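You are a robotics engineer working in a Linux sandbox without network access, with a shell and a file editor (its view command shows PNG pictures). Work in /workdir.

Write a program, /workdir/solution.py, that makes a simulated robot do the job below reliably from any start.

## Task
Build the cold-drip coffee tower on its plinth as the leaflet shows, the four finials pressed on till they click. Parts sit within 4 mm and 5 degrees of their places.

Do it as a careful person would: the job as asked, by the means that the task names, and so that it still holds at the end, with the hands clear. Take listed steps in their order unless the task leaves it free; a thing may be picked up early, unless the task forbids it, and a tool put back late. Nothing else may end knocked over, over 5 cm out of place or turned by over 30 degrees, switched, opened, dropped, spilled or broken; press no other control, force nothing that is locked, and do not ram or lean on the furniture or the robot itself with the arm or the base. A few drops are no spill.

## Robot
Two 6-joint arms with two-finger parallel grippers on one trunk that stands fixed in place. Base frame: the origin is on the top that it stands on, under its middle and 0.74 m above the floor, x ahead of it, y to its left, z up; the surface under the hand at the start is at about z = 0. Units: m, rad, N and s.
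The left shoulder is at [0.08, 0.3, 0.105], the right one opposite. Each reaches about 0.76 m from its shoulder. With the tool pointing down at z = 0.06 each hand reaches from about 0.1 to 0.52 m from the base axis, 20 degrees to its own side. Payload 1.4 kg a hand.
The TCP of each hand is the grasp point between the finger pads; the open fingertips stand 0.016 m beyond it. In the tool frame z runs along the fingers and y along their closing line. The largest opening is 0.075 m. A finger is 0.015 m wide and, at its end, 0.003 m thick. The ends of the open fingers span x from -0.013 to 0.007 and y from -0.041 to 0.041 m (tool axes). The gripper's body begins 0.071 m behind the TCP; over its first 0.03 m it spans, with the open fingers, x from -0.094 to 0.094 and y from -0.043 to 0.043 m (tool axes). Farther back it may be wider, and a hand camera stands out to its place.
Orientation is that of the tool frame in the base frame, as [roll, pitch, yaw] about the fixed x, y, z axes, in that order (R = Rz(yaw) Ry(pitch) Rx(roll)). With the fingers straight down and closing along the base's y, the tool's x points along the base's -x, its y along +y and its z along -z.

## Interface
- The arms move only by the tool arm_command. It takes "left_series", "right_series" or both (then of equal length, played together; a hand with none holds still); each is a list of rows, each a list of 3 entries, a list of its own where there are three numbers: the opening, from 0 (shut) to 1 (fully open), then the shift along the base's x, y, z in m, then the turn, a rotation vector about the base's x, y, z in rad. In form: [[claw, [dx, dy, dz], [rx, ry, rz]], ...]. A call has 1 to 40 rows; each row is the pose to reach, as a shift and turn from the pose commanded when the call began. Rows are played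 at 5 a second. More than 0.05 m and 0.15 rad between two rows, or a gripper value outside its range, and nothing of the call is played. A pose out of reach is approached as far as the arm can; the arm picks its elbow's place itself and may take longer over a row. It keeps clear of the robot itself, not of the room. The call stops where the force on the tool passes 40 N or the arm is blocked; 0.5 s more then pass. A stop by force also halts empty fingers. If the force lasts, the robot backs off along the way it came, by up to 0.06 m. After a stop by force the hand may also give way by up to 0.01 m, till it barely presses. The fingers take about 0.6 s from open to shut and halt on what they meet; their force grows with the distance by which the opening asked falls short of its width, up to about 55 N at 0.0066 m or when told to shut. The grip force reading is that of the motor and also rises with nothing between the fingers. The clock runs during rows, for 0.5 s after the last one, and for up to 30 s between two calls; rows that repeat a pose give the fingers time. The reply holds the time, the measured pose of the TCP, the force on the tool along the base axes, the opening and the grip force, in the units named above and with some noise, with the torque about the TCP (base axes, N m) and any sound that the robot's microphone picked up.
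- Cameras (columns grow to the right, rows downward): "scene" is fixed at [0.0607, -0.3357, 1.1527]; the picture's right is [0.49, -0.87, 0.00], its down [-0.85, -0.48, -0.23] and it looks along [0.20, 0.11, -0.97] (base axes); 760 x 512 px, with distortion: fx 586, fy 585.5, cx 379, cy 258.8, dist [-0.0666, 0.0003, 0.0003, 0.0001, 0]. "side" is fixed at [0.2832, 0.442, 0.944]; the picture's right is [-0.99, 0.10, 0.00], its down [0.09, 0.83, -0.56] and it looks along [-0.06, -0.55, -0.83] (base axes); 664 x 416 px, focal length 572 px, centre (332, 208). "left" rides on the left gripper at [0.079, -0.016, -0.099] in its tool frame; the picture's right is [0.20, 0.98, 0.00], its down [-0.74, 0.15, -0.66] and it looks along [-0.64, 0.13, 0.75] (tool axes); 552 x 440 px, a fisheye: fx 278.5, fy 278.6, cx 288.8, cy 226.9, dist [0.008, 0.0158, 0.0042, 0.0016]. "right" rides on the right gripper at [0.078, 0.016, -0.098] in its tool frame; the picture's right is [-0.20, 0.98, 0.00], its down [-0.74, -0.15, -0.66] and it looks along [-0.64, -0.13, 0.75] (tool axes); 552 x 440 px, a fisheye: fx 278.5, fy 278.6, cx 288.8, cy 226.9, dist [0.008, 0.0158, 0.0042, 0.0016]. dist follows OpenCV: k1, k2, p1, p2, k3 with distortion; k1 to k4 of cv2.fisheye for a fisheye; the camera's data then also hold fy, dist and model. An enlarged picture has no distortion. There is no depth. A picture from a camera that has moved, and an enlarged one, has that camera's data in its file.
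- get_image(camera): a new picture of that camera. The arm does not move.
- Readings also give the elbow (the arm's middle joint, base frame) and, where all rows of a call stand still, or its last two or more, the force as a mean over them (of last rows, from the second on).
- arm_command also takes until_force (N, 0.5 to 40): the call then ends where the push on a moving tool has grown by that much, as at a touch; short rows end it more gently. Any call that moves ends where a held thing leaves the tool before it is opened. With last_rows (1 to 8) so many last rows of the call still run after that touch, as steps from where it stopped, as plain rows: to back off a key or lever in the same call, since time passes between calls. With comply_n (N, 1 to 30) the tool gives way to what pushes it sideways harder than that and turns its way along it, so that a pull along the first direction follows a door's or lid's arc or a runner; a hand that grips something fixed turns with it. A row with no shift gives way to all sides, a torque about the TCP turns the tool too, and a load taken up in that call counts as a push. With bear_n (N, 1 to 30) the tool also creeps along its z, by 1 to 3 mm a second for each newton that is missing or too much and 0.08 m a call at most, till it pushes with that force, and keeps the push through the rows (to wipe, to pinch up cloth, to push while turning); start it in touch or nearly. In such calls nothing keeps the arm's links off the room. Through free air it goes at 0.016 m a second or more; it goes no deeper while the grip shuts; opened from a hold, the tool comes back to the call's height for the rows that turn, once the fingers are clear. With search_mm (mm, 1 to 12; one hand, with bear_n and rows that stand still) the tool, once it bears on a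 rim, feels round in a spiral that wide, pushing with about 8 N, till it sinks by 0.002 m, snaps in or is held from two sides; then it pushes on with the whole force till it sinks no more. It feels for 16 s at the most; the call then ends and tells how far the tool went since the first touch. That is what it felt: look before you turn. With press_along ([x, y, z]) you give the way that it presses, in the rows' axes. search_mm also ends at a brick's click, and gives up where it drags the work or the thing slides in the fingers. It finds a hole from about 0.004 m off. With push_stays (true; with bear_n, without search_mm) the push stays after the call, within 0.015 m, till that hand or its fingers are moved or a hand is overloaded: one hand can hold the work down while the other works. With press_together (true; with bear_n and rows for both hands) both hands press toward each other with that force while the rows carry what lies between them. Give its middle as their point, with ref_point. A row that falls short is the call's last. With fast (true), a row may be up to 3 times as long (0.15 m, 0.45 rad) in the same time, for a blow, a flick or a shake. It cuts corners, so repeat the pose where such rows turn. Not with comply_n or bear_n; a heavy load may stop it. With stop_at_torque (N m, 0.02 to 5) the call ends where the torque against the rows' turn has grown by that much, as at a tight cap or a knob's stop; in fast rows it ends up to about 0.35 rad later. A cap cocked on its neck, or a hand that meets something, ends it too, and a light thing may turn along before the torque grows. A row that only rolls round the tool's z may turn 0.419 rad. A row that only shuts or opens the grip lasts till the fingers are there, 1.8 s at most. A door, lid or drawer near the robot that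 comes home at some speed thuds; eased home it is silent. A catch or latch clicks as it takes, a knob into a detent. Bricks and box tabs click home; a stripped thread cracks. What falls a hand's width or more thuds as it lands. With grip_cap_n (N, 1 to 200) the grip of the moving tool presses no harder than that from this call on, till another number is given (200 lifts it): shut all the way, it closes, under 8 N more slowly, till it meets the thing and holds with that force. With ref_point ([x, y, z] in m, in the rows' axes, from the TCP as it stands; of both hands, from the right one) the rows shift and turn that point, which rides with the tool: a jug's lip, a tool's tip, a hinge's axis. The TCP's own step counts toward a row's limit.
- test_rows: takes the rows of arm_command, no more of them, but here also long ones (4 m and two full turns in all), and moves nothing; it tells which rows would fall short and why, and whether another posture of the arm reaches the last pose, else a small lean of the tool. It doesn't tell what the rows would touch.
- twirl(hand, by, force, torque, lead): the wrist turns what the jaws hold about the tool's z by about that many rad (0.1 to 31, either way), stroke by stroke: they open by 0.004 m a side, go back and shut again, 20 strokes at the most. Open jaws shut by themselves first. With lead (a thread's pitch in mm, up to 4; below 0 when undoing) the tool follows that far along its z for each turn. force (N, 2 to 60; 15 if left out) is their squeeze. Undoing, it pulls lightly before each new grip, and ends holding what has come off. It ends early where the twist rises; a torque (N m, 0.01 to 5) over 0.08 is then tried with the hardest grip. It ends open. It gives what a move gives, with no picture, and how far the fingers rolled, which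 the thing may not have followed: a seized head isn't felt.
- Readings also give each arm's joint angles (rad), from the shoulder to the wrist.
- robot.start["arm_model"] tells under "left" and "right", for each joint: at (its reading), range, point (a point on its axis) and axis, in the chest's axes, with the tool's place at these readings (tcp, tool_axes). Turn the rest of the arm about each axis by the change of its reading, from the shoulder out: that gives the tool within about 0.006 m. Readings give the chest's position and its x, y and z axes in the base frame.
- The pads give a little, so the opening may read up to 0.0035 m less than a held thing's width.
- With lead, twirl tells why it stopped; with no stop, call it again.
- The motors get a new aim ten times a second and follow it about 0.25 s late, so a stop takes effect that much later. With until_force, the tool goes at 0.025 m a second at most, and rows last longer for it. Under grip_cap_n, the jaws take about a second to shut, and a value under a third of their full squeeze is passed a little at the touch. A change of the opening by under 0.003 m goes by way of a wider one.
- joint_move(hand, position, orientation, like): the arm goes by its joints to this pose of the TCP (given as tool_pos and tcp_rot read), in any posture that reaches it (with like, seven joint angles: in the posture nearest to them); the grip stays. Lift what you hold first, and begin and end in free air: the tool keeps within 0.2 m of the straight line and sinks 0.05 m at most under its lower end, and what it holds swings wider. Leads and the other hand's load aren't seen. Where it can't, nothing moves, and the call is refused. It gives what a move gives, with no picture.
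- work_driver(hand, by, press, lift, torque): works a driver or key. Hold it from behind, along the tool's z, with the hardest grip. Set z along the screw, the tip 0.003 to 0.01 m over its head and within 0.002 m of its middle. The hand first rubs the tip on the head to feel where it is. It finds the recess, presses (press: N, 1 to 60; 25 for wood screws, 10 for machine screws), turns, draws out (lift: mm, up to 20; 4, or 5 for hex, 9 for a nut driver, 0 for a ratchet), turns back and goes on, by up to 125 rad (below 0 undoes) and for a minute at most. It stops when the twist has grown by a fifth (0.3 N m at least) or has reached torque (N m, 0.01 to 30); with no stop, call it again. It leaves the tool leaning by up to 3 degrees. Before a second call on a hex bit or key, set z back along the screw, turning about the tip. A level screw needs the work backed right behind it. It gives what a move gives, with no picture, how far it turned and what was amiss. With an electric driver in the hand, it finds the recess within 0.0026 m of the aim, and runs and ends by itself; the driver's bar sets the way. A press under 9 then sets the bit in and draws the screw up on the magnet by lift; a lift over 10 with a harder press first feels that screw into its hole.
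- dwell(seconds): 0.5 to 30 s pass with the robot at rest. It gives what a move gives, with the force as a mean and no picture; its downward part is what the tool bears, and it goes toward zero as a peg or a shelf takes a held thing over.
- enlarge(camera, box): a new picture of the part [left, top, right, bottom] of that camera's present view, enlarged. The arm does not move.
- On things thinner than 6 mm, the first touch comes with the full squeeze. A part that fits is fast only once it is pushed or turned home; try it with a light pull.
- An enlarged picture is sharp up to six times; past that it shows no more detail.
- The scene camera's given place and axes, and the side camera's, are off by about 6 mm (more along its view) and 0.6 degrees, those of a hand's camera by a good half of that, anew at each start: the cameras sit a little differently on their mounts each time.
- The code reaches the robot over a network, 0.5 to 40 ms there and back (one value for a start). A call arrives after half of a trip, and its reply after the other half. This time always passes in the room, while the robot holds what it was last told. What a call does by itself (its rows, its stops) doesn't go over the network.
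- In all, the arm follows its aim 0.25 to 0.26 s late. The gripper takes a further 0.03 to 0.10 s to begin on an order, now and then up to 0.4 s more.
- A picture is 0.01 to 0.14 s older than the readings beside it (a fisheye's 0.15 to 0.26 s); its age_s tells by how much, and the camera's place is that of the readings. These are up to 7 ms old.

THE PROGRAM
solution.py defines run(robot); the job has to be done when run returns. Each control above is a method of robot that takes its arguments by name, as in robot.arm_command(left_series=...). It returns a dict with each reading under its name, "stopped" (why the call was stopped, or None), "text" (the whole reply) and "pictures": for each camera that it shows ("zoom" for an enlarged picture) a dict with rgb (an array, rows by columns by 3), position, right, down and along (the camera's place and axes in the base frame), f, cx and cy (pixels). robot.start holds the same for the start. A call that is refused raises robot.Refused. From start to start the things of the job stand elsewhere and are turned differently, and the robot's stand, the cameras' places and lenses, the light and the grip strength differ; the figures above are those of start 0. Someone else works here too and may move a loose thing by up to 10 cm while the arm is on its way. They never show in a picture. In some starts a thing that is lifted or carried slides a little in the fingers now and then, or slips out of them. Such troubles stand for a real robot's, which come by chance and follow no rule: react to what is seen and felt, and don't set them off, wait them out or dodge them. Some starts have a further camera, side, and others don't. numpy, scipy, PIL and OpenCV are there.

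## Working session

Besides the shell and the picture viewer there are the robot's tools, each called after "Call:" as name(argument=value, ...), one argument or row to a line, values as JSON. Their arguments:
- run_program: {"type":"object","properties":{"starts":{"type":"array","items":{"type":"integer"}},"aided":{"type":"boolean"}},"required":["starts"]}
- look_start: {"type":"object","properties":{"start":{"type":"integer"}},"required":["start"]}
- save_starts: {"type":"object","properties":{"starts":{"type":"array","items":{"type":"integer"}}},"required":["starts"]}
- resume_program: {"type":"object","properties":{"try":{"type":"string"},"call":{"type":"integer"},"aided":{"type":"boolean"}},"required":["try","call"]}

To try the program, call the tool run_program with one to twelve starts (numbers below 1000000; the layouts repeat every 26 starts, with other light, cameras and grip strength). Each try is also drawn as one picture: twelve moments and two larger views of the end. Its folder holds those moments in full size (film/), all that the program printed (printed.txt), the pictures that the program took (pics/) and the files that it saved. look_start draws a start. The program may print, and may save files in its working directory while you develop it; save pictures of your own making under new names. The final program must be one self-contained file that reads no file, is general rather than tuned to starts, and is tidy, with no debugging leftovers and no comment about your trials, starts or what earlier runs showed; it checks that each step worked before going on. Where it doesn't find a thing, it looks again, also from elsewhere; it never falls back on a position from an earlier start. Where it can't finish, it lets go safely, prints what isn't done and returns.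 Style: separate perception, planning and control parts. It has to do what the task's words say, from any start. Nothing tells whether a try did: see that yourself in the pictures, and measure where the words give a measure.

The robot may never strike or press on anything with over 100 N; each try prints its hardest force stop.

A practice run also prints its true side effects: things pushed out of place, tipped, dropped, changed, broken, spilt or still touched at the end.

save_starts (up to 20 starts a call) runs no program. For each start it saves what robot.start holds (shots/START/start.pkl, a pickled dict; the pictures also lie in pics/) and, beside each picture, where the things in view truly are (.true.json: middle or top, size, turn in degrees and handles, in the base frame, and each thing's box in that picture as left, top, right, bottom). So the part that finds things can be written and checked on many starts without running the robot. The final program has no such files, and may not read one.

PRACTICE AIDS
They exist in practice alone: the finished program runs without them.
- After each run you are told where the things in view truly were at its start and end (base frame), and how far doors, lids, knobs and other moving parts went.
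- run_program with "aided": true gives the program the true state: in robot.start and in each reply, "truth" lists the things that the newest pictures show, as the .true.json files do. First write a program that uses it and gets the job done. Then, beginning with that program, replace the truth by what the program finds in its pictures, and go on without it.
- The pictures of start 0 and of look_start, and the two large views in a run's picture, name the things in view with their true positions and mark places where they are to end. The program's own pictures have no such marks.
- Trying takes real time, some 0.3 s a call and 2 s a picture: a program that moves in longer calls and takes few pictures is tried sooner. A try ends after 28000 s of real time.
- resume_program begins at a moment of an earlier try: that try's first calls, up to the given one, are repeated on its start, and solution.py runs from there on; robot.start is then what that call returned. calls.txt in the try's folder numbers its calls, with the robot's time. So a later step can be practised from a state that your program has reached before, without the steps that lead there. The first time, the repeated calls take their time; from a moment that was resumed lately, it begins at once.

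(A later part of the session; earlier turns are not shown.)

```bash
cd /workdir; cat src/42_spot.py src/44_world.py src/46_find.py
```

```text
# ---------------------------------------------------------------- perception: spotting things on the table by colour

def ramp(x, low, high):
    return np.clip((x - low) / (high - low), 0, 1).astype(np.float32)


class TopView:
    """A picture laid out flat on the table, with each spot's likeness to the colours of the kit."""
    CELL = 0.003
    GRID = np.stack(np.meshgrid(np.arange(-0.3, 0.85, CELL), np.arange(-0.95, 0.8, CELL), indexing="ij"), axis=-1)

    def __init__(self, view, camera_pose):
        self.view, self.camera_pose = view, camera_pose
        self.logs = np.log(cv2.GaussianBlur(view.rgb, (0, 0), 0.7).astype(np.float32) + 8)
        x, y = np.moveaxis(self.GRID, -1, 0)
        colours, self.seen = self._laid_out(0.0)
        middle = colours[self.seen & (x > 0.05) & (x < 0.5) & (np.abs(y + 0.1) < 0.5)]
        self.table = np.median(middle[middle[:, 0] >= np.median(middle[:, 0]) - 0.2], axis=0) if len(middle) else 0.0

    def _laid_out(self, height):
        points = np.concatenate([self.GRID, np.full(self.GRID.shape[:2] + (1,), height)], axis=2)
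        points = apply(inverse(self.camera_pose), points)
        pixels = self.view.project(points.reshape(-1, 3)).reshape(self.GRID.shape)
        return self.view.sample(self.logs, pixels), self.view.inside(pixels) & (points[..., 2] > 0.02)

    def likeness(self, height):
        colours, seen = self._laid_out(height)
        red, light, blue = np.moveaxis(colours - self.table, -1, 0)
        warm, yellow = red - light, light - blue
        maps = {"table": ramp(-np.abs(warm), -0.07, -0.04) * ramp(-np.abs(yellow - 0.02), -0.12, -0.07) * ramp(light, -0.6, -0.4),
                "dark wood": ramp(warm, 0.0, 0.06) * ramp(-light, 0.12, 0.3) * ramp(-yellow, -0.4, -0.25),
                "light wood": ramp(warm, 0.05, 0.12) * ramp(yellow, 0.03, 0.12),
                "brass": ramp(yellow, 0.25, 0.6) * ramp(-warm, -0.55, -0.4),
                "glass": ramp(-warm, 0.01, 0.05) * ramp(-light, 0.05, 0.2) * ramp(light, -1.5, -1.1),
                "white": ramp(-yellow, 0.03, 0.08) * ramp(light, -0.15, 0.0)}
        return {name: likeness * seen for name, likeness in maps.items()}

    def shadow_of(self, clouds):
        """The spots of the table that the hulls of these clouds of points hide from the camera."""
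        eye, mask = self.camera_pose[:3, 3], np.zeros(self.GRID.shape[:2], np.uint8)
        for points in clouds:
            flat = eye + (points - eye) * eye[2] / np.maximum(eye[2] - points[:, 2:], 0.05)
            cells = np.int32((flat[:, :2] - self.GRID[0, 0]) / self.CELL)[:, ::-1]
            cv2.fillConvexPoly(mask, cv2.convexHull(np.ascontiguousarray(cells)), 1)
        return cv2.dilate(mask, np.ones((7, 7))) > 0

    def spots(self, kind, count):
        """The likeliest poses of a thing that stands on the table: its colour within its footprint, table around."""
        colour, height, half_x, half_y, radius = kind.patch
        maps, half = self.likeness(height / 1000), np.array([half_x, half_y]) / 1000
        reach = int((np.hypot(*half) + radius / 1000 + 0.03) / self.CELL)
        offsets = np.stack(np.mgrid[-reach:reach + 1, -reach:reach + 1], axis=-1) * self.CELL
        yaws, scores = np.arange(0, np.pi, np.pi / 30 if half_x else np.pi), []
        for yaw in yaws:
            gap = np.linalg.norm(np.maximum(np.abs(offsets @ rot_z(yaw)[:2, :2]) - half, 0), axis=2) - radius / 1000
            inner, outer = (np.float32(m / m.sum()) for m in (gap <= 0, (gap > 0.008) & (gap < 0.022)))
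            scores.append(cv2.filter2D(maps[colour], -1, inner - 0.6 * outer)
                          * (0.25 + 0.75 * cv2.filter2D(maps["table"], -1, outer)))
        best, turned, found = np.max(scores, axis=0), np.argmax(scores, axis=0), []
        while len(found) < count and best.max() > 0.13:
            cell = np.unravel_index(best.argmax(), best.shape)
            found.append((float(best[cell]), frame(rot_z(yaws[turned[cell]]), np.r_[self.GRID[cell], 0])))
            best[np.linalg.norm(self.GRID - self.GRID[cell], axis=2) < max(1.2 * kind.radius, 0.018)] = 0
        return found
# ---------------------------------------------------------------- perception: keeping track of the things

def on_table(slide, twist=0.0):
    """Covariance of the pose of a thing that stands flat."""
    return variances([slide, slide, 0.0002, 0.001, 0.001, twist])


def standing(slide):
    """Covariance of the pose of a part relative to its seat."""
    return variances([slide, slide, 0.0003, 0.005, 0.005, 0.0])


class World:
    """The cameras and the things, and the ways to learn about them from pictures."""
    GOOD_FIT = 0.5
    SHAPE_ERROR = 0.0002

    def __init__(self, robot):
        self.robot, self.belief, self.bodies, self.clutter = robot, Belief(), [], []
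        views = {name: View(picture) for name, picture in robot.start["pictures"].items()}
        self.hands = {hand: HandCamera(self.belief, hand, views[hand], told_pose(robot.start, hand)) for hand in SIDES}
        self.fixed = [FixedCamera(self.belief, name, views[name]) for name in ("scene", "side") if name in views]

    def of_kind(self, kind):
        return [body for body in self.bodies if body.kind is kind]

    def obstacles(self, *skipped):
        return [(body.pose, body.kind.blocks) for body in self.bodies
                if body not in skipped and not body.holder] + self.clutter

    def add(self, kind, pose, covariance):
        self.bodies.append(Body(self.belief, kind, pose, covariance))
        return self.bodies[-1]

    def rest_on(self, body, support, pose, covariance):
        """Takes the body to stand at this pose, which is known relative to its support."""
        body.pose, body.holder = pose, None
        self.belief.rebase(body.index, [(support, carried(pose[:3, 3] - support.pose[:3, 3]))], covariance)

    def doubt(self, body, covariance):
        self.belief.rebase(body.index, [(body, np.eye(6))], covariance)

    def take(self, body, camera):
        body.pose, links = self.sighting(camera, body)
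        body.holder = camera
        self.belief.rebase(body.index, links, np.zeros((6, 6)))

    def leave(self, body):
        body.pose, links = self.placing(body)
        body.holder = None
        self.belief.rebase(body.index, links, np.zeros((6, 6)))

    def placing(self, body):
        """The body's pose in the base frame, and the links that this depends on."""
        if not body.holder:
            return body.pose, [(body, np.eye(6))]
        eye, slopes = body.holder.locate()
        pose, rot = eye @ body.pose, eye[:3, :3]
        return pose, [(body, block_diag(rot, rot)), (body.holder, carried(pose[:3, 3] - eye[:3, 3]) @ slopes)]

    def sighting(self, camera, body, view=None):
        """The body's pose in the camera's frame, and the links that this depends on."""
        if body.holder is camera:
            return body.pose, [(body, np.eye(6))]
        (pose, links), (eye, slopes) = self.placing(body), camera.locate(view)
        back = block_diag(eye[:3, :3].T, eye[:3, :3].T)
        links = links + [(camera, -carried(pose[:3, 3] - eye[:3, 3]) @ slopes)]
        return inverse(eye) @ pose, [(member, back @ part) for member, part in links]

    def picture(self, camera):
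        return View(self.robot.get_image(camera=camera.name)["pictures"][camera.name])

    def zoom(self, camera, points, margin):
        """An enlarged picture round points given in the camera's frame, or None if they are out of view."""
        lens = camera.lens
        pixels = lens.project(points)[points[:, 2] > 0.02]
        if not lens.inside(np.r_[pixels, pixels.mean(axis=0, keepdims=True)] if len(pixels) else pixels, 10).any():
            return None
        margin = margin * lens.focal[0] / np.linalg.norm(points.mean(axis=0))
        low, high = np.maximum(pixels.min(axis=0) - margin, 0), np.minimum(pixels.max(axis=0) + margin, lens.size)
        size = lens.size * np.clip(((high - low) / lens.size).max(), 1 / 6, 1)
        if size[0] > 0.6 * lens.size[0]:
            return self.picture(camera)
        corner = np.clip((low + high - size) / 2, 0, lens.size - size)
        box = np.r_[corner, corner + size].astype(int).tolist()
        return View(self.robot.enlarge(camera=camera.name, box=box)["pictures"]["zoom"])

    def occluders(self, camera, view, kind, pose, skipped=None):
        """The solids, in the camera's frame, that may hide a thing at this pose."""
        back, middle = inverse(camera.locate(view)[0]), apply(pose, kind.height / 2 * UP)
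        if camera.name in SIDES:
            solids = placed(hand_shape(camera.opening), inverse(camera.mount))
        else:
            solids = [solid for hand in self.hands.values() for solid in placed(hand.shape(), back)]
        for body in self.bodies:
            other = body.pose if body.holder is camera else back @ self.placing(body)[0]
            centre = apply(other, body.kind.height / 2 * UP)
            reach = sum(np.hypot(k.radius, k.height / 2) / np.linalg.norm(c)
                        for k, c in ((kind, middle), (body.kind, centre)))
            if body is not skipped and np.linalg.norm(unit(centre) - unit(middle)) < 1.2 * reach:
                solids += placed(body.kind.shape, other)
        return solids

    def absorb(self, fit, prior, links):
        """Takes in a fit, no further than the shapes are known: least of all in depth and for small outlines."""
        middle = fit.points.mean(axis=0)
        extent, ray = 2 * np.sqrt(np.mean(np.sum((fit.points - middle) ** 2, axis=1))), unit(middle)
        floor = block_diag(np.eye(3) + np.outer(ray, ray) * (middle @ middle) / extent ** 2, np.eye(3) * 2 / extent ** 2)
        lever = carried(fit.pose[:3, 3] - middle)
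        damping = np.linalg.inv(np.eye(6) + fit.information @ lever @ floor @ lever.T * self.SHAPE_ERROR ** 2)
        pull = fit.information @ step_between(prior, fit.pose) + fit.pull
        self.belief.observe(links, damping @ fit.information, damping @ pull)

    def measure(self, camera, view, body):
        """Takes in what a picture shows of a body. Returns the share of its edges that were found, None if unseen."""
        prior, links = self.sighting(camera, body, view)
        axis = prior[:3, 2] * body.kind.round
        least = block_diag(np.eye(3) * 0.0004 ** 2, (np.eye(3) - np.outer(axis, axis)) * 0.004 ** 2)
        occluders = self.occluders(camera, view, body.kind, prior, body)
        fit = fit_pose(view, body.kind.shape, prior, 2 * self.belief.spread(links) + least, occluders)
        note_fit(self, camera, view, body, fit, prior)
        if len(fit.points) < 30:
            return None
        if fit.quality > self.GOOD_FIT:
            self.absorb(fit, prior, links)
        return fit.quality

    def look(self, camera, *bodies):
        """Measures some bodies in one picture. Returns whether the first was found: None if it could not be seen."""
        sightings = [self.sighting(camera, body) for body in bodies]
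        points = [apply(pose, corners_of(body.kind.blocks)) for body, (pose, _) in zip(bodies, sightings)]
        doubt = max(np.linalg.eigvalsh(self.belief.spread(links)[:3, :3]).max() for _, links in sightings)
        view = self.zoom(camera, np.concatenate(points), 0.003 + 2.5 * np.sqrt(doubt))
        qualities = [view and self.measure(camera, view, body) for body in bodies]
        return None if qualities[0] is None else qualities[0] > self.GOOD_FIT

    def measure_fingers(self, camera):
        """Finds where the camera sits on its hand from the fingertips that it sees."""
        prior, shape = inverse(camera.mount), finger_shape(FINGER_END, camera.opening)
        tips = apply(prior, [(0, y * (camera.opening / 2 + 0.006), z) for y in (-1, 1) for z in (-0.008, 0.018)])
        view = self.zoom(camera, tips, 0.01)
        slopes = -block_diag(prior[:3, :3], prior[:3, :3]) @ carried(-camera.mount[:3, 3])
        links = [(camera, slopes @ np.eye(len(camera.errors))[camera.MOUNT])]
        spread = 2 * self.belief.spread(links) + variances([0.0004] * 3, [0.002] * 3)
        fit = fit_pose(view, shape, prior, spread, placed(finger_shape(FINGER_ROOT, camera.opening), prior))
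        if fit.quality > 0.7:
            self.absorb(fit, prior, links)
        return fit.quality > 0.7
# ---------------------------------------------------------------- perception: finding what is missing

class Finder:
    """Finds the kit's things in wide pictures, and maps the bare table and whatever else stands on it."""

    def __init__(self, world):
        self.world = world
        self.bare, self.covered = np.zeros((2,) + TopView.GRID.shape[:2], bool)

    def missing(self):
        return {kind: count - len(self.world.of_kind(kind)) for kind, count in STOCK.items()
                if len(self.world.of_kind(kind)) < count}

    def scan(self, camera, least_quality):
        view = self.world.picture(camera)
        top = TopView(view, camera.locate(view)[0])
        for kind in STOCK:
            for _, pose in top.spots(kind, STOCK[kind] + 5) if kind in self.missing() else ():
                if kind in self.missing() and not self._taken(kind, pose):
                    self._try(camera, kind, pose, least_quality)
            if self.world.of_kind(PLINTH) and not self.world.of_kind(LEAFLET) and camera.name not in SIDES:
                self._add_leaflet(camera, view)
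        if camera.name not in SIDES:
            self._map(top)

    def _taken(self, kind, pose):
        points = apply(pose, [(0, 0, 0.005), (0, 0, kind.height / 2)])
        return any(block_distances(points, [(body.pose, body.kind.blocks * [1, 1, 1, 0, 1, 1])]).min() < 0.003
                   for body in self.world.bodies if not body.holder)

    def _try(self, camera, kind, pose, least_quality):
        """Looks closely at a spot and, if a missing thing of this colour stands there, adds it."""
        world = self.world
        view = world.zoom(camera, apply(inverse(camera.locate()[0]) @ pose, corners_of(kind.blocks)), 0.025 if kind is RACK else 0.015)
        if view is None:
            return
        back, fits = inverse(camera.locate(view)[0]), []
        axes = block_diag(back[:3, :3], back[:3, :3])
        for rival in (CARAFE, CYLINDER, FLASK) if kind.patch[0] == "glass" else (kind,):
            shape = rival.shape + [solid for rider, at in ON_RACK * (kind is RACK) for solid in placed(rider.shape, at)]
            spread = axes @ variances([0.006, 0.006, 0.005, 0.008, 0.008, 0 if kind.round else 0.05]) @ axes.T
            for prior in (back @ pose, back @ pose @ spin(np.pi))[:1 + (kind is RACK)]:
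                fit = fit_pose(view, shape, prior, spread, world.occluders(camera, view, rival, prior))
                if len(fit.points) > 0.5 * len(outline_of(view, shape, prior).points):
                    fits.append((fit, rival))
        fit, kind = max(fits, key=lambda pair: pair[0].quality, default=(None, None))
        if kind in self.missing() and fit.quality > least_quality + 0.08 * (kind is FINIAL):
            found = inverse(back) @ fit.pose
            body = world.add(kind, frame(rot_z(yaw_of(found)), found[:3, 3] * [1, 1, 0]), on_table(0.03, 0.1 * (not kind.round)))
            world.absorb(fit, *world.sighting(camera, body, view))
            for rider, at in ON_RACK * (kind is RACK):
                world.rest_on(world.add(rider, at, np.eye(6)), body, body.pose @ at, standing(0.0005))

    def _add_leaflet(self, camera, view):
        """The leaflet leans behind the plinth, on the side away from the robot."""
        plinth, back = self.world.of_kind(PLINTH)[0].pose, inverse(camera.locate(view)[0])
        pose = plinth @ spin(np.copysign(np.pi / 2, plinth[:2, 1] @ plinth[:2, 3])) @ frame(rot_y(LEAFLET_LEAN), (0.26, 0, 0))
        axes, pose = block_diag(back[:3, :3], back[:3, :3]), back @ pose
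        for slide, twist in ((0.04, 0.1), (0.01, 0.02)):
            spread = axes @ variances([slide, slide, 0.004, 0.005, 0.005, twist]) @ axes.T
            fit = fit_pose(view, LEAFLET.shape, pose, spread)
            pose = fit.pose
        if fit.quality > 0.6:
            self.world.add(LEAFLET, inverse(back) @ pose, on_table(0.005, 0.01))

    def _map(self, top):
        """Notes where the table is bare, and where something covers it that is neither the robot nor a known thing."""
        world = self.world
        things = [apply(pose, corners_of(blocks)) for pose, blocks in STAND] + [
            apply(world.placing(body)[0], corners_of(body.kind.blocks)) for body in world.bodies]
        arms = [centre + circle(8) * (radius + 0.02) for camera in world.hands.values() for centre, radius in zip(
            *robot_balls(link_frames(camera.name, camera.joints), hand_balls(camera.name, camera.opening)))]
        bare, clear_view = cv2.blur(top.likeness(0.0)["table"], (2, 2)) > 0.5, top.seen & ~top.shadow_of(arms)
        self.bare = bare | self.bare & ~clear_view
        self.covered = (self.covered | clear_view) & ~self.bare & ~top.shadow_of(things)
        other = self.covered.astype(np.uint8)
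        beyond = cv2.morphologyEx(other | ~top.seen, cv2.MORPH_OPEN, cv2.getStructuringElement(cv2.MORPH_ELLIPSE, (45, 45)))
        depth = cv2.distanceTransform(other, cv2.DIST_L2, 5) * top.CELL * (cv2.dilate(beyond, np.ones((9, 9))) == 0)
        depth *= np.min([np.linalg.norm(top.GRID - shoulder(hand)[:2], axis=2) for hand in SIDES], axis=0) < 0.7
        world.clutter = []
        while depth.max() > 0.008 and len(world.clutter) < 40:
            cell = np.unravel_index(depth.argmax(), depth.shape)
            radius = depth[cell]
            world.clutter.append((shift(*top.GRID[cell], 0), np.array([drum(radius + 0.004, 0, 0.02 + 2 * radius)])))
            depth[np.linalg.norm(top.GRID - top.GRID[cell], axis=2) < 1.2 * radius + 0.006] = 0
```

```bash
cd /workdir; cat src/50_plan.py src/55_steps.py src/60_arm.py
```

```text
# ---------------------------------------------------------------- planning: free space, grasps and paths

STAND = [(np.eye(4), np.array([drum(60, 0, 70), drum(25, 0, 900)]) / 1000)] + [
    (shift(*shoulder(hand)[:2], 0), np.array([(35, 100, 2, 0, -9, -8), drum(38, 0, 50), drum(48, 50, 150)]) / 1000) for hand in SIDES]
RESTING_ARM = np.array([drum(75, 150, 250), drum(130, 250, 600)]) / 1000
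TILTS = np.radians([-20, -10, 0, 8, 16, 24, 30, 36, 42, 48, 56, 65, 75, 90])
HOVER = 0.012


class Space:
    """What one arm must keep clear of: the table, the robot, and things given as pairs of a pose and its blocks."""

    def __init__(self, hand, things):
        others = [(shift(*shoulder(other)[:2], 0), RESTING_ARM) for other in SIDES if other != hand]
        self.hand, self.things = hand, list(things) + STAND + others

    def clearance(self, joints, on_tool):
        """For each posture, the least gap that is left after an allowance that grows away from the fingertips."""
        frames = link_frames(self.hand, joints)
        centres, radii = robot_balls(frames, on_tool)
        far = np.linalg.norm(centres - apply_each(frames[:, 6], (0, 0, 0.014))[:, None], axis=2)
        radii = radii + np.minimum(0.05 * far, 0.008)
        above_table = np.where(far < 0.045, centres[..., 2] + 0.01, centres[..., 2])
        gaps = np.minimum(block_distances(centres, self.things), above_table) - radii
        upper_arm = (centres - frames[:, 1, None, :3, 3])[:, :len(on_tool)] @ frames[:, 1, :3, :3]
        upper_arm[..., 2] -= np.clip(upper_arm[..., 2], 0, LINKS[2, 2])
        own = np.linalg.norm(upper_arm, axis=2) - 0.045 - radii[:, :len(on_tool)]
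        return np.minimum(gaps.min(axis=1), own.min(axis=1))


def load_balls(kind, in_tool):
    """Balls that roughly fill a held part, in the tool's frame."""
    balls = []
    for half_x, half_y, corner, _, bottom, top in kind.blocks:
        radius = min(corner, max((top - bottom) / 2, 0.004), 0.012)
        spots = corner * circle(10) * (1 - radius / corner) if corner > radius else np.zeros((1, 3))
        if half_x:
            spots = np.array(list(itertools.product(np.linspace(-1, 1, 9) * (half_x + corner - radius),
                                                    np.linspace(-1, 1, 3) * (half_y + corner - radius), [0])))
        levels = np.linspace(bottom + radius, max(top - radius, bottom + radius), int((top - bottom) / 0.016) + 1)
        balls += [np.r_[apply(in_tool, spot + level * UP), radius] for spot in spots for level in levels]
    return np.array(balls)


@dataclass
class Grasp:
    """The tool's pose in a part's frame, the part's width between the pads, and the opening to come and go with."""
    pose: np.ndarray
    width: float
    opening: float
    merit: float


def grasps_of(kind):
    """Each way to hold a part, at each tilt of the hand about the line that the fingers close on."""
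    holds = [(np.eye(4), kind.grip[1], 0.018, 1.0)]
    if kind is SHELF:
        by_hole_and_end = [frame(rot_z(np.pi / 2), (x, 0, 0)) for x in (-0.0395, 0.0395)]
        holds += [(place, 0.053, 0.012, 0.6) for place in by_hole_and_end]
    for (place, width, spare, merit), tilt in itertools.product(holds, TILTS):
        height = kind.grip[0] + 0.006 * np.cos(tilt) + max(0.007 * np.sin(tilt), -0.005 * np.sin(tilt))
        pose = place @ frame(rot_y(np.pi - tilt), height * UP) @ shift(0, 0, -0.010)
        yield Grasp(pose, width, min(width + spare, WIDEST), merit / (1 + 0.4 * abs(tilt - 0.15)))


def likenesses(kind):
    """The turns about its own axis that leave a part looking the same."""
    count = 36 if kind.round else 2
    return np.array([spin(2 * np.pi * k / count) for k in range(count)])


def hover_height(kind):
    """How far the hand rises from its grasp till the fingertips are clear of the part."""
    return kind.height - kind.grip[0] + HOVER


def best_stance(space, kind, pose, grasp, rise):
    """Of the like poses of a part, the one at which the grasp is easiest, with a score that is positive if it works."""
    poses = pose @ likenesses(kind)
    lifts = np.array([shift(0, 0, z) for z in np.linspace(0, max(rise, hover_height(kind)), 4)])
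    joints = joints_for(space.hand, lifts[:, None] @ poses @ grasp.pose)
    margin = np.minimum(joint_margin(joints), np.nan_to_num(joints[..., 2]) - 0.4).min(axis=0)
    score = np.minimum(margin / 0.2, 1)
    usable = np.flatnonzero(score > 0)
    if len(usable):
        balls = hand_balls(space.hand, grasp.opening)
        gaps = space.clearance(joints[:, usable].reshape(-1, 6), balls).reshape(4, -1).min(axis=0)
        twist = np.abs(joints[0, usable, 4]) + 0.5 * np.abs(joints[0, usable, 5])
        stretch = np.maximum(1.2 - joints[0, usable, 2], 0)
        score[usable] = np.minimum(score[usable], (gaps + 0.002) / 0.014) / (1 + 0.15 * twist + 0.4 * stretch)
    return score.max(), poses[score.argmax()]


@dataclass
class Hold:
    """A hand, its grasp, and the like pose of the part that the grasp refers to."""
    score: float
    space: Space
    grasp: Grasp
    pose: np.ndarray


def holds_at(kind, pose, rise, options):
    """Those of the options, pairs of a space and a grasp, that work on a part at this pose."""
    stances = [(best_stance(space, kind, pose, grasp, rise), space, grasp) for space, grasp in options]
    return [Hold(score, space, grasp, like) for (score, like), space, grasp in stances if score > 0.15]


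def best_transfer(kind, holds, pose, rise=2 * HOVER):
    """Of some holds, the one that does best at a second pose too: (score, that hold, the hold there), or None."""
    found = []
    for hold in sorted(holds, key=lambda h: -h.score * h.grasp.merit):
        if not found or 1.2 * hold.score * hold.grasp.merit > max(entry[0] for entry in found):
            for other in holds_at(kind, pose, rise, [(hold.space, hold.grasp)]):
                low, high = sorted((hold.score, other.score))
                found.append((low * (1 + 0.2 * high) * hold.grasp.merit, hold, other))
    return max(found, key=lambda entry: entry[0], default=None)


def plan_route(spaces, kind, source, target, rise, spots):
    """How to take a part to a target: (score, first hold, spot to put it down on and take it anew, or None)."""
    options = list(itertools.product(spaces, grasps_of(kind)))
    firsts = holds_at(kind, source, 2 * HOVER, options)
    direct = best_transfer(kind, firsts, target, rise)
    routes = [(direct[0], direct[1], None)] if direct else []
    lasts = holds_at(kind, target, rise, options) if firsts and spots else []
    for spot in spots:
        onward = best_transfer(kind, lasts, spot)
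        if onward and 0.4 * onward[0] > max((route[0] for route in routes), default=0):
            if there := best_transfer(kind, firsts, spot):
                routes.append((0.4 * min(there[0], onward[0]), there[1], spot))
    return max(routes, key=lambda route: route[0], default=None)


def postures_between(hand, a, b, pace):
    """Postures on the straight line from a to b (without a), at most pace apart at the tool."""
    poses = tool_pose(hand, np.linspace(a, b, 6))
    steps = np.array([step_between(*pair) for pair in itertools.pairwise(poses)])
    length = 5 * max(np.linalg.norm(steps[:, :3], axis=1).max(), np.linalg.norm(steps[:, 3:], axis=1).max() / 3)
    return np.linspace(a, b, int(max(length, np.abs(b - a).max() / 4) / pace) + 2)[1:]


def plan_path(space, start, goal, on_tool):
    """Corner postures of a short path that keeps its distance from everything, or None."""
    ends = tool_pose(space.hand, np.array([start, goal]))[:, :3, 3]
    end_gaps = space.clearance(np.array([start, goal]), on_tool)

    def slack(a, b):
        postures = postures_between(space.hand, a, b, 0.012)
        from_ends = np.linalg.norm(tool_pose(space.hand, postures)[:, None, :3, 3] - ends, axis=2)
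        wanted = np.minimum((np.minimum(end_gaps, 0.008) - 0.003 + 0.12 * from_ends).min(axis=1), 0.025)
        return (space.clearance(postures, on_tool) - wanted).min()

    def exits(joints):
        pose, found = tool_pose(space.hand, joints), [(joints, 1.0)]
        inward = unit((shoulder(space.hand) - pose[:3, 3]) * [1, 1, 0])
        for rise, back in itertools.product((0.03, 0.06, 0.1, 0.15, 0.21, 0.28), (0, 0.4, 1.0)):
            above = joints_for(space.hand, frame(pos=rise * (UP + back * inward)) @ pose)
            if np.all(np.isfinite(above)) and abs(above[0] - joints[0]) < 0.5:
                above = np.clip(above, LOWER + 0.06, UPPER - 0.06)
                found.append((above, slack(joints, above)))
        return found

    def length(pair):
        corners = tool_pose(space.hand, np.array([start, pair[0][0], pair[1][0], goal]))[:, :3, 3]
        return np.linalg.norm(np.diff(corners, axis=0), axis=1).sum()

    best, best_slack = None, -0.008
    for (first, out), (last, back) in sorted(itertools.product(exits(start), exits(goal)), key=length):
        if min(out, back) > best_slack and (through := min(out, back, slack(first, last))) > best_slack:
            best, best_slack = [first, last, goal], through
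            if through >= 0:
                break
    return best
# ---------------------------------------------------------------- planning: the leaflet's steps

@dataclass(eq=False)
class Step:
    """A part and its seat, which lies at (mm) from the mean of its supports.

    The part meets its fit depth mm before it is home, and is clear of the tower rise mm above home. guides are the
    earlier steps whose parts the cameras go by; play is the miss (mm) that is good enough to try the fit.
    """
    kind: Kind
    supports: list
    at: tuple
    depth: float
    rise: float
    play: float
    guides: list
    body: Body = None

    def __post_init__(self):
        self.at, self.depth, self.rise, self.play = (np.divide(x, 1000) for x in (self.at, self.depth, self.rise, self.play))

    def seat(self):
        """The upright pose at which the part is home, by the latest estimates."""
        spots = np.array([apply(support.body.pose, self.at) for support in self.supports])
        (xx, xy), (yx, yy) = np.array(PINS).T @ spots[:, :2] if len(spots) > 1 else np.eye(2)
        return frame(rot_z(np.arctan2(xy - yx, xx + yy)), spots.mean(axis=0))


def leaflet_steps():
    plinth = Step(PLINTH, [], (0, 0, 0), 0, 0, 0, [])
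    carafe = Step(CARAFE, [plinth], (0, 0, 20), 6, 11, 1.0, [plinth])
    legs = [Step(LEG, [plinth], (x, y, 20), 11, 11, 0.7, [plinth]) for x, y in PINS]
    lower = Step(SHELF, legs, (0, 0, 84), 21, 21, 0.7, [plinth, *legs])
    cylinder = Step(CYLINDER, [lower], (0, 0, -6), 16, 27, 0.6, [lower])
    drip = Step(FILTER, [cylinder], (0, 0, 20), 46, 46, 1.0, [lower, cylinder])
    posts = [Step(POST, [leg], (0, 0, 94), 11, 11, 0.7, [lower, leg]) for leg in legs]
    upper = Step(SHELF, posts, (0, 0, 78), 20, 20, 0.7, [lower, *posts])
    finials = [Step(FINIAL, [post], (0, 0, 88), 10, 10, 0.6, [upper, post]) for post in posts]
    flask = Step(FLASK, [upper], (0, 0, -6), 16, 24, 0.6, [upper])
    needle = Step(NEEDLE, [flask], (0, 0, 6.5), 13.5, 63, 0.7, [upper, flask])
    lid = Step(LID, [needle], (0, 0, 59.7), 34, 34, 0.7, [flask, needle])
    return [plinth, carafe, *legs, lower, cylinder, drip, *posts, upper, *finials, flask, needle, lid]


def free_spots(kind, bare, things):
    """Upright poses on the bare table, with room for a part and the fingers round it."""
    room = cv2.distanceTransform(bare.astype(np.uint8), cv2.DIST_L2, 5)[::15, ::15] * TopView.CELL
    points = TopView.GRID[::15, ::15][room > kind.radius + 0.015]
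    points = np.c_[points, np.full(len(points), 0.01)]
    reach = np.linalg.norm(points[:, None, :2] - [shoulder(hand)[:2] for hand in SIDES], axis=2).min(axis=1)
    gaps = block_distances(points, things + STAND) - kind.radius
    points = points[(points[:, 0] > 0.08) & (reach > 0.17) & (reach < 0.45) & (gaps > 0.03)]
    yaws = [0] if kind.round else np.arange(4) * np.pi / 4
    return [frame(rot_z(yaw), point * [1, 1, 0]) for point in points for yaw in yaws]


def vantage_points(space, point, count):
    """Postures, far apart and well clear of everything, from which the hand's camera sees a point."""
    poses = np.array([frame(rot_z(yaw) @ rot_y(np.pi - tilt), point) @ shift(0.02, 0, -distance)
                      for yaw in np.arange(0, 2 * np.pi, np.pi / 8) for tilt in (0.1, 0.35, 0.6, 0.85)
                      for distance in (0.13, 0.17, 0.22)])
    joints = joints_for(space.hand, poses)
    joints = joints[(joint_margin(joints) > 0.1) & (joints[:, 2] > 0.6) & (np.abs(joints[:, 5]) < 1.5)]
    if len(joints):
        joints = joints[space.clearance(joints, hand_balls(space.hand, WIDEST)) > 0.027]
    chosen = list(joints[np.argsort(np.abs(joints[:, 4:]).sum(axis=1))[:1]])
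    while 0 < len(chosen) < min(count, len(joints)):
        chosen.append(joints[np.linalg.norm((joints[:, None] - chosen) * [2, 2, 2, 1, 1, 0.5], axis=2).min(axis=1).argmax()])
    return chosen[:1] + sorted(chosen[1:], key=lambda posture: posture[5])
# ---------------------------------------------------------------- control: moving one arm

class Mishap(Exception):
    """Something went wrong that a fresh look and another try may put right."""


class Arm:
    """Drives one arm through postures, aiming ahead of each soft joint by as much as friction and load hold it back."""
    STIFFNESS = np.array([80.0, 80, 80, 10, 10, 10])
    FRICTION = np.array([0.004, 0.009, 0.011, 0.012, 0.009, 0.008])
    SCATTER = np.array([0.002, 0.003, 0.003, 0.003, 0.0025, 0.003])

    def __init__(self, robot, camera):
        self.robot, self.camera, self.hand = robot, camera, camera.name
        self.reply, self.aim = robot.start, told_pose(robot.start, self.hand)
        self.opening, self.weight = WIDEST, 0.0

    @property
    def joints(self):
        return self.camera.joints

    @property
    def width(self):
        return self.reply[self.hand + "_grip_width"]

    def slopes(self, point):
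        """The step of a point, given in the tool's frame, for a unit turn of each joint."""
        frames = link_frames(self.hand, self.joints)
        return joint_slopes(frames, apply(frames[6], point))

    def command(self, postures, **options):
        """Plays aims for the joints, one to a row."""
        frames = link_frames(self.hand, postures[-1])
        aims = postures + self.weight * joint_slopes(frames, frames[6, :3, 3])[2] / self.STIFFNESS
        poses = tool_pose(self.hand, np.clip(aims, LOWER + 0.005, UPPER - 0.005))
        for first in range(0, len(poses), 40):
            steps = [step_between(self.aim, pose) for pose in poses[first:first + 40]]
            rows = [[float(self.opening / WIDEST), step[:3].tolist(), step[3:].tolist()] for step in steps]
            self.reply = self.robot.arm_command(**{self.hand + "_series": rows}, **options)
            reached = told_pose(self.reply, self.hand)
            self.aim = reached if self.reply["stopped"] else moved(self.aim, steps[-1])
            self.camera.track(joints_for(self.hand, reached), self.width)
            if self.reply["stopped"]:
                raise Mishap(self.reply["stopped"])

    def follow(self, corners, pace):
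        """Goes through the corner postures on straight lines, by about pace a row."""
        aims, last = [], self.joints
        for corner in corners:
            if np.abs(corner - last).max() > 1e-6:
                line = postures_between(self.hand, last, corner, pace)
                ahead = self.FRICTION * np.clip((corner - last) / 0.004, -1, 1)
                eased = [(2 * last + line[0]) / 3, *line[:-1], (2 * corner + np.r_[[last], line][-2]) / 3, corner]
                aims += [posture + ahead for posture in eased]
                last = corner
        if aims:
            self.command(np.array(aims + aims[-1:]))

    def glide(self, pose, pace=0.006):
        """Takes the tool on a straight line to a true pose."""
        start = self.camera.tool()
        step = step_between(start, pose)
        count = int(max(np.linalg.norm(step[:3]), np.linalg.norm(step[3:]) / 4) / pace) + 2
        line = np.array([self.camera.readings_for(moved(start, step * (k + 1) / count)) for k in range(count)])
        if not np.all(np.isfinite(line)):
            raise Mishap("a pose is out of reach")
        speeds = np.diff(np.r_[[self.joints], line], axis=0) * count
        aims = line + self.FRICTION * np.clip(speeds / 0.004, -1, 1)
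        self.command(np.r_[aims, aims[-1:]])

    def trim(self, step, point, weights):
        """A small step of a point on the hand, by those joints whose scatter spoils it least. False if none helps."""
        slopes, options = weights @ self.slopes(point), []
        for used in itertools.product((0, 1), repeat=6):
            part = slopes * used
            change = np.linalg.solve(part.T @ part + 1e-4 * np.eye(6), part.T @ (weights @ step))
            options.append((np.sum((weights @ step - part @ change) ** 2) + np.sum((part * self.SCATTER) ** 2)
                            + 1e-4 * change @ change + 1e-9 * sum(used), change))
        change = min(options, key=lambda option: option[0])[1]
        if not change.any():
            return False
        lift = self.slopes(point)[2]
        way = np.where((np.abs(change) < 0.008) & (np.abs(lift) > 0.1), -np.sign(lift), np.sign(change)) * (change != 0)
        goal = self.joints + change
        start = goal - way * np.maximum(change * way, 0.014)
        back = start - way * self.FRICTION * (np.abs(start - self.joints) > 1e-6)
        ramp = np.linspace(start, goal, 4)[[1, 2, 3, 3, 3]] + 1.1 * way * self.FRICTION
        self.command(np.r_[[back, back], ramp, [goal]])
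        return True

    def sinking_rates(self, point):
        """Joint rates that lower a point on the hand, by as few joints as keep its way near plumb."""
        slopes = self.slopes(point)[:3]
        for used in ([1], [2], [1, 2]):
            rates = np.zeros(6)
            rates[used] = np.linalg.lstsq(slopes[:, used], -UP, rcond=None)[0]
            way = slopes @ rates
            if np.hypot(*way[:2]) < -0.3 * way[2]:
                break
        return rates / -way[2]

    def advance(self, change, rows):
        """Turns some joints by a little, while friction keeps the others where they are."""
        line = np.linspace(self.joints, self.joints + change, rows + 1) + self.FRICTION * np.sign(change)
        self.command(np.r_[line[1:], line[-1:]])

    def push(self, posture, point, force, before=0.0):
        """Bears down through a point on the hand that is held up, without leaving the posture."""
        give = -self.slopes(point)[2] / self.STIFFNESS
        self.command(posture + np.outer(np.linspace(before, force, 7)[[1, 2, 3, 4, 5, 6, 6]], give))

    def relax(self):
        """Takes the push out of the joints."""
        self.command(np.array([self.joints] * 2))

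    def set_opening(self, opening, rows, **options):
        self.opening = float(np.clip(opening, 0, WIDEST))
        self.command(np.array([self.joints] * rows), **options)


def resting_posture(hand, swing=1.7):
    return np.array([swing * SIDES[hand], -0.35, 1.35, 1.45, 0, 0])
```

```bash
cd /workdir; cat src/70_hand.py src/80_job.py rec.py e7.py
```

```text
# ---------------------------------------------------------------- control: what one hand can do

class Hand:
    """An arm with its camera: it travels, picks parts up and seats them."""
    GAP, BITE = 0.003, 0.008

    def __init__(self, world, name):
        self.world, self.name, self.camera = world, name, world.hands[name]
        self.arm = Arm(world.robot, self.camera)
        self.calibrated, self.resting, self.grasp = False, False, None

    @property
    def load(self):
        return next((body for body in self.world.bodies if body.holder is self.camera), None)

    @property
    def in_tool(self):
        return self.camera.mount @ self.load.pose

    def space(self, *skipped):
        return Space(self.name, self.world.obstacles(*skipped))

    def rest(self, posture=None):
        """Folds the arm up high, where it can swing freely, and swings it out of the way."""
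        posture = resting_posture(self.name) if posture is None else posture
        if not self.resting:
            self.travel(np.r_[self.arm.joints[0], resting_posture(self.name)[1:]])
        if np.abs(posture - self.arm.joints).max() > 0.05:
            self.arm.follow([posture], 0.04)
        self.resting = True

    def travel(self, posture):
        if not np.all(np.isfinite(posture)):
            raise Mishap("a pose is out of reach")
        if self.resting:
            self.rest(np.r_[posture[0], resting_posture(self.name)[1:]])
        balls = hand_balls(self.name, max(self.camera.opening, self.arm.opening))
        if self.load:
            balls = np.r_[balls, load_balls(self.load.kind, self.in_tool)]
        path = plan_path(self.space(), self.arm.joints, posture, balls)
        if path is None:
            raise Mishap("there is no free path")
        self.resting = False
        self.arm.follow(path, 0.025 if self.load else 0.035)

    def rise(self, height):
        self.arm.glide(shift(0, 0, height) @ self.camera.tool(), 0.004 if self.load else 0.006)

    def calibrate(self, bodies):
        """Learns the arm's errors from its fingertips and from several looks at the first thing that it can get near."""
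        self.world.measure_fingers(self.camera)
        for body in bodies:
            postures = vantage_points(self.space(), apply(body.pose, body.kind.height / 2 * UP), 5)
            for posture in postures:
                self.travel(posture)
                self.world.look(self.camera, body)
            if len(postures) > 2:
                break
        self.world.measure_fingers(self.camera)
        self.calibrated = True

    def settle(self, pose, point, play, weights, tries):
        """Brings the tool to a pose, till the weighted miss at a point (in the tool's frame) is within play."""
        for attempt in range(tries + 1):
            now = self.camera.tool()
            step = np.r_[apply(pose, point) - apply(now, point), rotvec(pose[:3, :3] @ now[:3, :3].T)]
            note('   settle %.1f' % (1000 * np.linalg.norm(weights @ step)), (step * 1000).round(1))
            good = np.linalg.norm(weights @ step) < play * (1 + 0.08 * attempt)
            if good or attempt == tries or not self.arm.trim(step, point, weights):
                return

    def sight(self, body, slide):
        """Measures a loose part that may have been nudged or moved."""
        for spread in (slide, 0.02):
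            self.world.doubt(body, on_table(spread, 0 if body.kind.round else 8 * spread))
            if self.world.look(self.camera, body):
                return
        self.world.bodies.remove(body)
        raise Mishap(f"the {body.kind.name} is not where it was")

    def pick(self, body, hold):
        kind, world, arm, self.grasp = body.kind, self.world, self.arm, hold.grasp
        likeness, hover = inverse(body.pose) @ hold.pose, hover_height(kind)

        def above(height):
            return frame(hold.pose[:3, :3] if kind.round else rot_z(yaw_of(body.pose @ likeness)),
                         body.pose[:3, 3] + height * UP) @ self.grasp.pose

        arm.opening = self.grasp.opening
        self.travel(self.camera.readings_for(above(hover + 0.006)))
        self.sight(body, 0.004 if kind.patch else 0.0005)
        arm.glide(above(hover - 0.005))
        self.sight(body, 0.0005)
        arm.glide(above(0.002))
        world.look(self.camera, body)
        arm.relax()
        self.settle(above(0), (0, 0, 0.01), 0.0011, np.diag([1, 1, 0.5, 0.03, 0.03, 0.005 if kind.round else 0.03]), 4)
        arm.set_opening(0, 6, grip_cap_n=kind.squeeze)
        note('  grip', kind.name, arm.width, arm.reply[self.name + '_finger_force'])
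        if not -0.005 < arm.width - self.grasp.width < 0.003:
            arm.set_opening(self.grasp.opening, 4)
            self.rise(hover)
            raise Mishap(f"the fingers missed the {kind.name}")
        world.take(body, self.camera)
        self.check_load([0.0005, 0.002, 0.0003], [0.02, 0.008, 0.03])
        arm.weight = kind.weight
        self.rise(2 * HOVER)
        self.check_load([0.0005, 0.0002, 0.0005], [0.004, 0.02, 0.004])

    def check_load(self, slides, twists):
        """Measures the held part, which may have slid or turned in the fingers by about this much (tool axes)."""
        body, axes = self.load, self.camera.mount[:3, :3].T
        lever = carried(body.pose[:3, 3] - apply(inverse(self.camera.mount), (0, 0, 0.005))) @ block_diag(axes, axes)
        for spread in (variances(slides, twists), variances([0.004, 0.001, 0.004], [0.02, 0.15, 0.02])):
            self.world.doubt(body, lever @ spread @ lever.T)
            if self.world.look(self.camera, body):
                return
        raise Mishap(f"the {body.kind.name} is not seen in the fingers")

    def carry_above(self, seat, rise):
        """Takes the held part to above a pose. Returns the turn about its own axis with which it will stand there."""
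        kind, grasp = self.load.kind, replace(self.grasp, pose=inverse(self.in_tool))
        score, pose = best_stance(self.space(), kind, seat, grasp, rise)
        if score <= 0:
            raise Mishap(f"the {kind.name} sits in the fingers so that it cannot be put there")
        self.travel(self.camera.readings_for(shift(0, 0, rise) @ pose @ grasp.pose))
        self.check_load([0.0002] * 3, [0.002, 0.005, 0.002])
        return inverse(seat) @ pose

    def align(self, step):
        """Measures the held part and its seat together, from the hand and from above."""
        guides = [guide.body for guide in step.guides]
        for group in (guides[:1], guides[1:]):
            if group:
                self.world.look(self.camera, *group)
        for camera in self.world.fixed[:1]:
            self.world.look(camera, self.load, *guides)

    def height_over(self, step):
        """How far the highest point of the held part's foot is above its seat."""
        foot = np.c_[PINS, [0] * 4] / 1000 if self.load.kind is SHELF else np.zeros((1, 3))
        return apply(self.camera.tool() @ self.in_tool, foot)[:, 2].max() - step.seat()[2, 3]

    def enter(self, step, pose):
        """Lowers the held part into the mouth of its fit, which it meets with the tool at this pose."""
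        arm, point = self.arm, self.in_tool[:3, 3]
        rates = arm.sinking_rates(point)
        weights = np.diag([1, 1, 0.4, 0.03, 0.03, 0.005 if step.kind.round else 0.055])
        weights[:2, 2] = arm.slopes(point)[:2] @ rates
        arm.relax()
        self.settle(self.camera.tool(self.camera.readings_for(pose) - self.GAP * rates), point, step.play, weights, 8)
        gap = apply(self.camera.tool(), point)[2] - apply(pose, point)[2]
        note_truth('  before', self, step)
        arm.advance(rates * (gap + self.BITE), 8)
        note('  entered %.1f' % (1000 * (self.height_over(step) - step.depth)), (step_between(self.camera.tool() @ self.in_tool, pose @ self.in_tool) * 1000).round(1))
        return self.height_over(step) < max(step.depth - 0.55 * self.BITE, 0.0025)

    def place(self, step):
        """Sets the held part on its seat."""
        likeness, random = self.carry_above(step.seat(), step.rise + HOVER), np.random.default_rng(0)

        def above(height, aside=(0, 0)):
            return shift(*aside, height) @ step.seat() @ likeness @ inverse(self.in_tool)

        self.align(step)
        if step.rise > step.depth + HOVER:
            self.arm.glide(above(step.rise + self.GAP), 0.004)
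        for attempt in range(10):
            self.arm.glide(above(step.depth + self.GAP + 0.001), 0.004)
            if attempt:
                self.check_load([0.0004] * 3, [0.004, 0.02, 0.004])
            self.align(step)
            if self.enter(step, above(step.depth, random.normal(size=2) * 0.0008 * (attempt > 2))):
                self.arm.glide(above(-0.002), 0.003)
                note('  down', (step_between(self.camera.tool() @ self.in_tool, step.seat() @ likeness) * 1000).round(1), self.arm.reply[self.name + '_force'])
                if self.height_over(step) < (0.005 if step.kind is FINIAL else 0.003):
                    return
            for guide in step.supports:
                self.world.doubt(guide.body, standing(0.0004) * (guide.kind is not PLINTH))
        self.arm.glide(above(step.rise + HOVER), 0.004)
        raise Mishap(f"the {step.kind.name} does not go in")

    def press_home(self, step):
        """Presses the held part down, harder and harder, till it clicks."""
        arm, point = self.arm, self.in_tool[:3, 3]
        arm.relax()
        posture, force = arm.joints, 0
        for harder in range(6, 37, 4):
            arm.push(posture, point, harder, force)
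            force = harder
            note('  press', force, (step_between(self.camera.tool() @ self.in_tool, step.seat()) * 1000).round(1)[:3], ((arm.joints - posture) * 1000).round(), arm.reply[self.name + '_force'], [(k, v) for k, v in arm.reply.items() if 'sound' in k or 'hear' in k])
            if "click" in arm.reply["text"]:
                note(arm.reply["text"][-300:])
                break
        arm.push(posture, point, 0, force)

    def put_down(self, spot):
        """Sets the held part on the table."""
        likeness = self.carry_above(spot, 2 * HOVER)
        self.arm.glide(shift(0, 0, 0.004) @ spot @ likeness @ inverse(self.in_tool), 0.004)
        self.arm.glide(shift(0, 0, -0.003) @ spot @ likeness @ inverse(self.in_tool), 0.002)

    def let_go(self):
        body, arm = self.load, self.arm
        arm.weight = 0.0
        arm.relax()
        self.world.leave(body)
        arm.set_opening(min(self.grasp.width + 0.012, self.grasp.opening), 4)
        self.rise(hover_height(body.kind))
# ---------------------------------------------------------------- the job

class Stuck(Exception):
    """The job cannot go on."""


class Builder:
    STANCES = [(1.7, -0.35, 1.35), (0.0, -0.35, 1.35), (2.4, 0.3, 0.5), (0.9, -0.35, 1.35)]

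    def __init__(self, robot):
        self.world = World(robot)
        self.finder = Finder(self.world)
        self.hands = {name: Hand(self.world, name) for name in SIDES}
        self.steps = leaflet_steps()

    def survey(self, least_stances=1):
        """Looks for whatever is missing, with the arms in one stance after another."""
        for least_quality in (0.72, 0.62):
            for count, (swing, lean, elbow) in enumerate(self.STANCES):
                if count >= least_stances and not self.finder.missing():
                    return
                for hand in self.hands.values():
                    hand.rest(np.r_[swing * SIDES[hand.name], lean, elbow, resting_posture(hand.name)[3:]])
                self.finder.scan(self.world.fixed[0], least_quality)
                note('survey', swing, {k.name: n for k, n in self.finder.missing().items()})
            least_stances = 0

    def spots_for(self, body):
        return free_spots(body.kind, self.finder.bare, self.world.obstacles(body))

    def choose(self, step):
        """The part to take for a step, the hold on it, and the spot where it has to be taken anew, if any."""
        loose = [body for body in self.world.of_kind(step.kind) if not body.seated]
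        for indirect in (False, True):
            options = []
            for body in loose:
                spots = self.spots_for(body) if indirect and step.kind is not NEEDLE else []
                spaces = [hand.space(body) for hand in self.hands.values()]
                if route := plan_route(spaces, step.kind, body.pose, step.seat(), step.rise + HOVER, spots):
                    score, hold, spot = route
                    options.append((score * (0.85 if self.hands[hold.space.hand].resting else 1), body, hold, spot))
            best = max(options, key=lambda option: option[0], default=None)
            if best and (indirect or best[0] > 0.2):
                return best[1:]
        raise Stuck(f"there is no way to take a {step.kind.name} to its seat")

    def ready(self, name, body):
        """The hand of this name, calibrated, with the other one out of its way."""
        for other in self.hands.values():
            if other.name != name:
                other.rest()
        hand = self.hands[name]
        if not hand.calibrated:
            hand.calibrate([self.steps[0].body, *self.world.of_kind(RACK), body])
        return hand

    def mount(self, step):
        world = self.world
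        if self.finder.missing():
            self.survey()
        body, hold, spot = self.choose(step)
        note('STEP', step.kind.name, hold.space.hand, round(hold.score, 2), round(np.degrees(np.pi - lean_of(hold.grasp.pose))), hold.grasp.width, spot is not None and spot[:2, 3])
        hand = self.ready(hold.space.hand, body)
        hand.pick(body, hold)
        if spot is not None:
            hand.put_down(spot)
            hand.let_go()
            world.rest_on(body, self.steps[0].body, frame(rot_z(yaw_of(body.pose)), body.pose[:3, 3] * [1, 1, 0]), on_table(0.003, 0.03))
            return
        hand.place(step)
        if step.kind is FINIAL:
            hand.press_home(step)
        hand.let_go()
        self.verify(hand, step, body)

    def verify(self, hand, step, body):
        """Checks that the part that was let go of stands on its seat."""
        world, guides = self.world, [guide.body for guide in step.guides]
        world.doubt(body, variances([0.0015] * 3, [0.02, 0.02, 0 if step.kind.round else 0.02]))
        for guide in step.supports:
            world.doubt(guide.body, standing(0.0004) * (guide.kind is not PLINTH))
        world.look(hand.camera, guides[0])
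        seen = [world.look(hand.camera, body), world.look(world.fixed[0], body, *guides)]
        seat = step.seat()
        note('  placed', seen, ((body.pose[:3, 3] - seat[:3, 3]) * 1000).round(1), round(np.degrees(lean_of(body.pose)), 1))
        twist = variances([0] * 5, 0 if step.kind.round else 0.01)
        world.rest_on(body, step.supports[0].body, frame(rot_z(yaw_of(body.pose)), seat[:3, 3]), standing(step.play) + twist)
        world.look(hand.camera, body)
        body.seated, step.body = True, body

    def begin(self):
        for hand in self.hands.values():
            hand.arm.follow([resting_posture(hand.name, 0)], 0.035)
            hand.resting = True
        self.survey(2)
        self.steps[0].body = self.world.of_kind(PLINTH)[0]

    def build(self):
        for step in self.steps[1:]:
            note_state(self)
            for _ in range(5):
                if step.body:
                    break
                try:
                    self.mount(step)
                except Mishap as mishap:
                    note('MISHAP', mishap)
                    if any(hand.load for hand in self.hands.values()):
                        return
            else:
                return
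        for hand in self.hands.values():
            hand.rest()
import pickle as _pickle, time as _time, io as _io, base64 as _b64, zlib as _zlib
np.set_printoptions(precision=4, suppress=True, linewidth=200)


class Recorder:
    def __init__(self, robot):
        self._r, self.start, self.Refused, self.log, self.tag, self.truth = robot, robot.start, robot.Refused, [], None, None

    def __getattr__(self, name):
        def call(**k):
            r = getattr(self._r, name)(**k)
            self.truth = r.get('truth') or self.truth
            keep = {**r, 'pictures': {n: {**p, 'rgb': cv2.imencode('.jpg', p['rgb'], [1, 95])[1]} for n, p in r.get('pictures', {}).items()}}
            self.log.append(dict(name=name, tag=self.tag, args=k, r=keep))
            return r
        return call

    def save(self):
        _pickle.dump(dict(start=self.start, log=self.log), open('log.pkl', 'wb'))


_REC, _NOTES, _FITS, _BASE = [], [], [], [0]
_KINDS = [PLINTH, RACK, LEG, POST, SHELF, CARAFE, CYLINDER, FLASK, FILTER, NEEDLE, LID, FINIAL, LEAFLET]


def note(*a):
    _NOTES.append('%d ' % (len(_REC[0].log) if _REC else 0) + ' '.join(str(x) for x in a))


def note_fit(self, camera, view, body, fit, prior):
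    if not _REC:
        return
    C = camera.locate(view)[0]
    _FITS.append(dict(call=len(_REC[0].log) - 1, cam=camera.name, kind=body.kind.name, pose=fit.pose, prior=prior, q=fit.quality, n=len(fit.points), held=bool(body.holder),
                      C=C, riders=0, mount=getattr(camera, 'mount', None), opening=getattr(camera, 'opening', 0), seated=body.seated,
                      others=[(b.kind.name, self.sighting(camera, b, view)[0]) for b in self.bodies if b is not body]))
    d = step_between(prior, fit.pose)
    note('    see', camera.name[:2], body.kind.name + '*' * bool(body.holder), '%.2f' % fit.quality, len(fit.points), (C[:3, :3] @ d[:3] * 1000).round(1), (C[:3, :3] @ d[3:] * 1000).round())


def note_truth(text, hand, step):
    T, w = _REC[0].truth, hand.world
    if not T:
        return
    def err(b):
        m = apply(w.placing(b)[0], b.kind.height / 2 * UP)
        c = min((np.array(t['centre']) for t in T if abs(t['size'][2] - b.kind.height) < .0015), key=lambda c: np.linalg.norm(c - m), default=m * np.nan)
        return m - c
    base = np.mean([err(s.body) for s in step.supports], axis=0)
    note(text, 'belief-truth held', (err(hand.load) * 1000).round(1), 'support', (base * 1000).round(1))


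class _P(_pickle.Pickler):
    def persistent_id(self, o):
        if isinstance(o, Recorder):
            return 'robot'
        if isinstance(o, Kind):
            return _KINDS.index(o)
        if isinstance(o, View):
            return ('view', {k: v for k, v in o.__dict__.items() if k in ('size', 'focal', 'centre', 'model', 'dist', 'told_pose')})
        if isinstance(o, (Builder, World, Finder, Hand, Arm, Step, Body, Belief, HandCamera, FixedCamera, Grasp)):
            if id(o) not in self.seen:
                self.seen[id(o)] = (len(self.seen), o)
            return ('obj', type(o).__name__, self.seen[id(o)][0])


def note_state(b):
    for h in b.hands.values():
        h.arm.reply = {k: v for k, v in h.arm.reply.items() if k not in ('pictures', 'truth')}
    f = _io.BytesIO()
    p = _P(f)
    p.seen, k = {}, 0
    p.dump(b)
    while k < len(p.seen):
        p.dump(list(p.seen.values())[k][1].__dict__)
        k += 1
    open('state_%02d_%d.bin' % (sum(s.body is not None for s in b.steps), _BASE[0] + len(_REC[0].log)), 'wb').write(_zlib.compress(f.getvalue()))


def load_state(data, robot):
    objs = {}
    class U(_pickle.Unpickler):
        def persistent_load(self, i):
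            if i == 'robot':
                return robot
            if isinstance(i, int):
                return _KINDS[i]
            if i[0] == 'view':
                v = object.__new__(View)
                v.__dict__.update(i[1])
                return v
            if i[2] not in objs:
                objs[i[2]] = object.__new__(globals()[i[1]])
            return objs[i[2]]
    u = U(_io.BytesIO(_zlib.decompress(data)))
    b, k = u.load(), 0
    while k < len(objs):
        objs[k].__dict__.update(u.load())
        k += 1
    return b


_STATE = None
def run(robot):
    import traceback
    robot = Recorder(robot)
    _REC.append(robot)
    b = None
    try:
        if _STATE:
            b = load_state(_b64.b64decode(_STATE[1]), robot)
            _BASE[0] = _STATE[0]
            for old, new in zip(b.steps, leaflet_steps()):
                old.at, old.depth, old.rise, old.play = new.at, new.depth, new.rise, new.play
        else:
            b = Builder(robot)
            b.begin()
        b.build()
    except Exception:
        note(traceback.format_exc())
    finally:
        robot.save()
        _pickle.dump(dict(fits=_FITS, bodies=[(x.kind.name, x.pose) for x in b.world.bodies], errors={h: c.errors for h, c in b.world.hands.items()}), open('fits.pkl', 'wb'))
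        open('notes.txt', 'w').write('\n'.join(_NOTES) + '\n')
        print(sum(s.body is not None for s in b.steps), [n[:100] for n in _NOTES if 'MISHAP' in n or 'Trace' in n])
```

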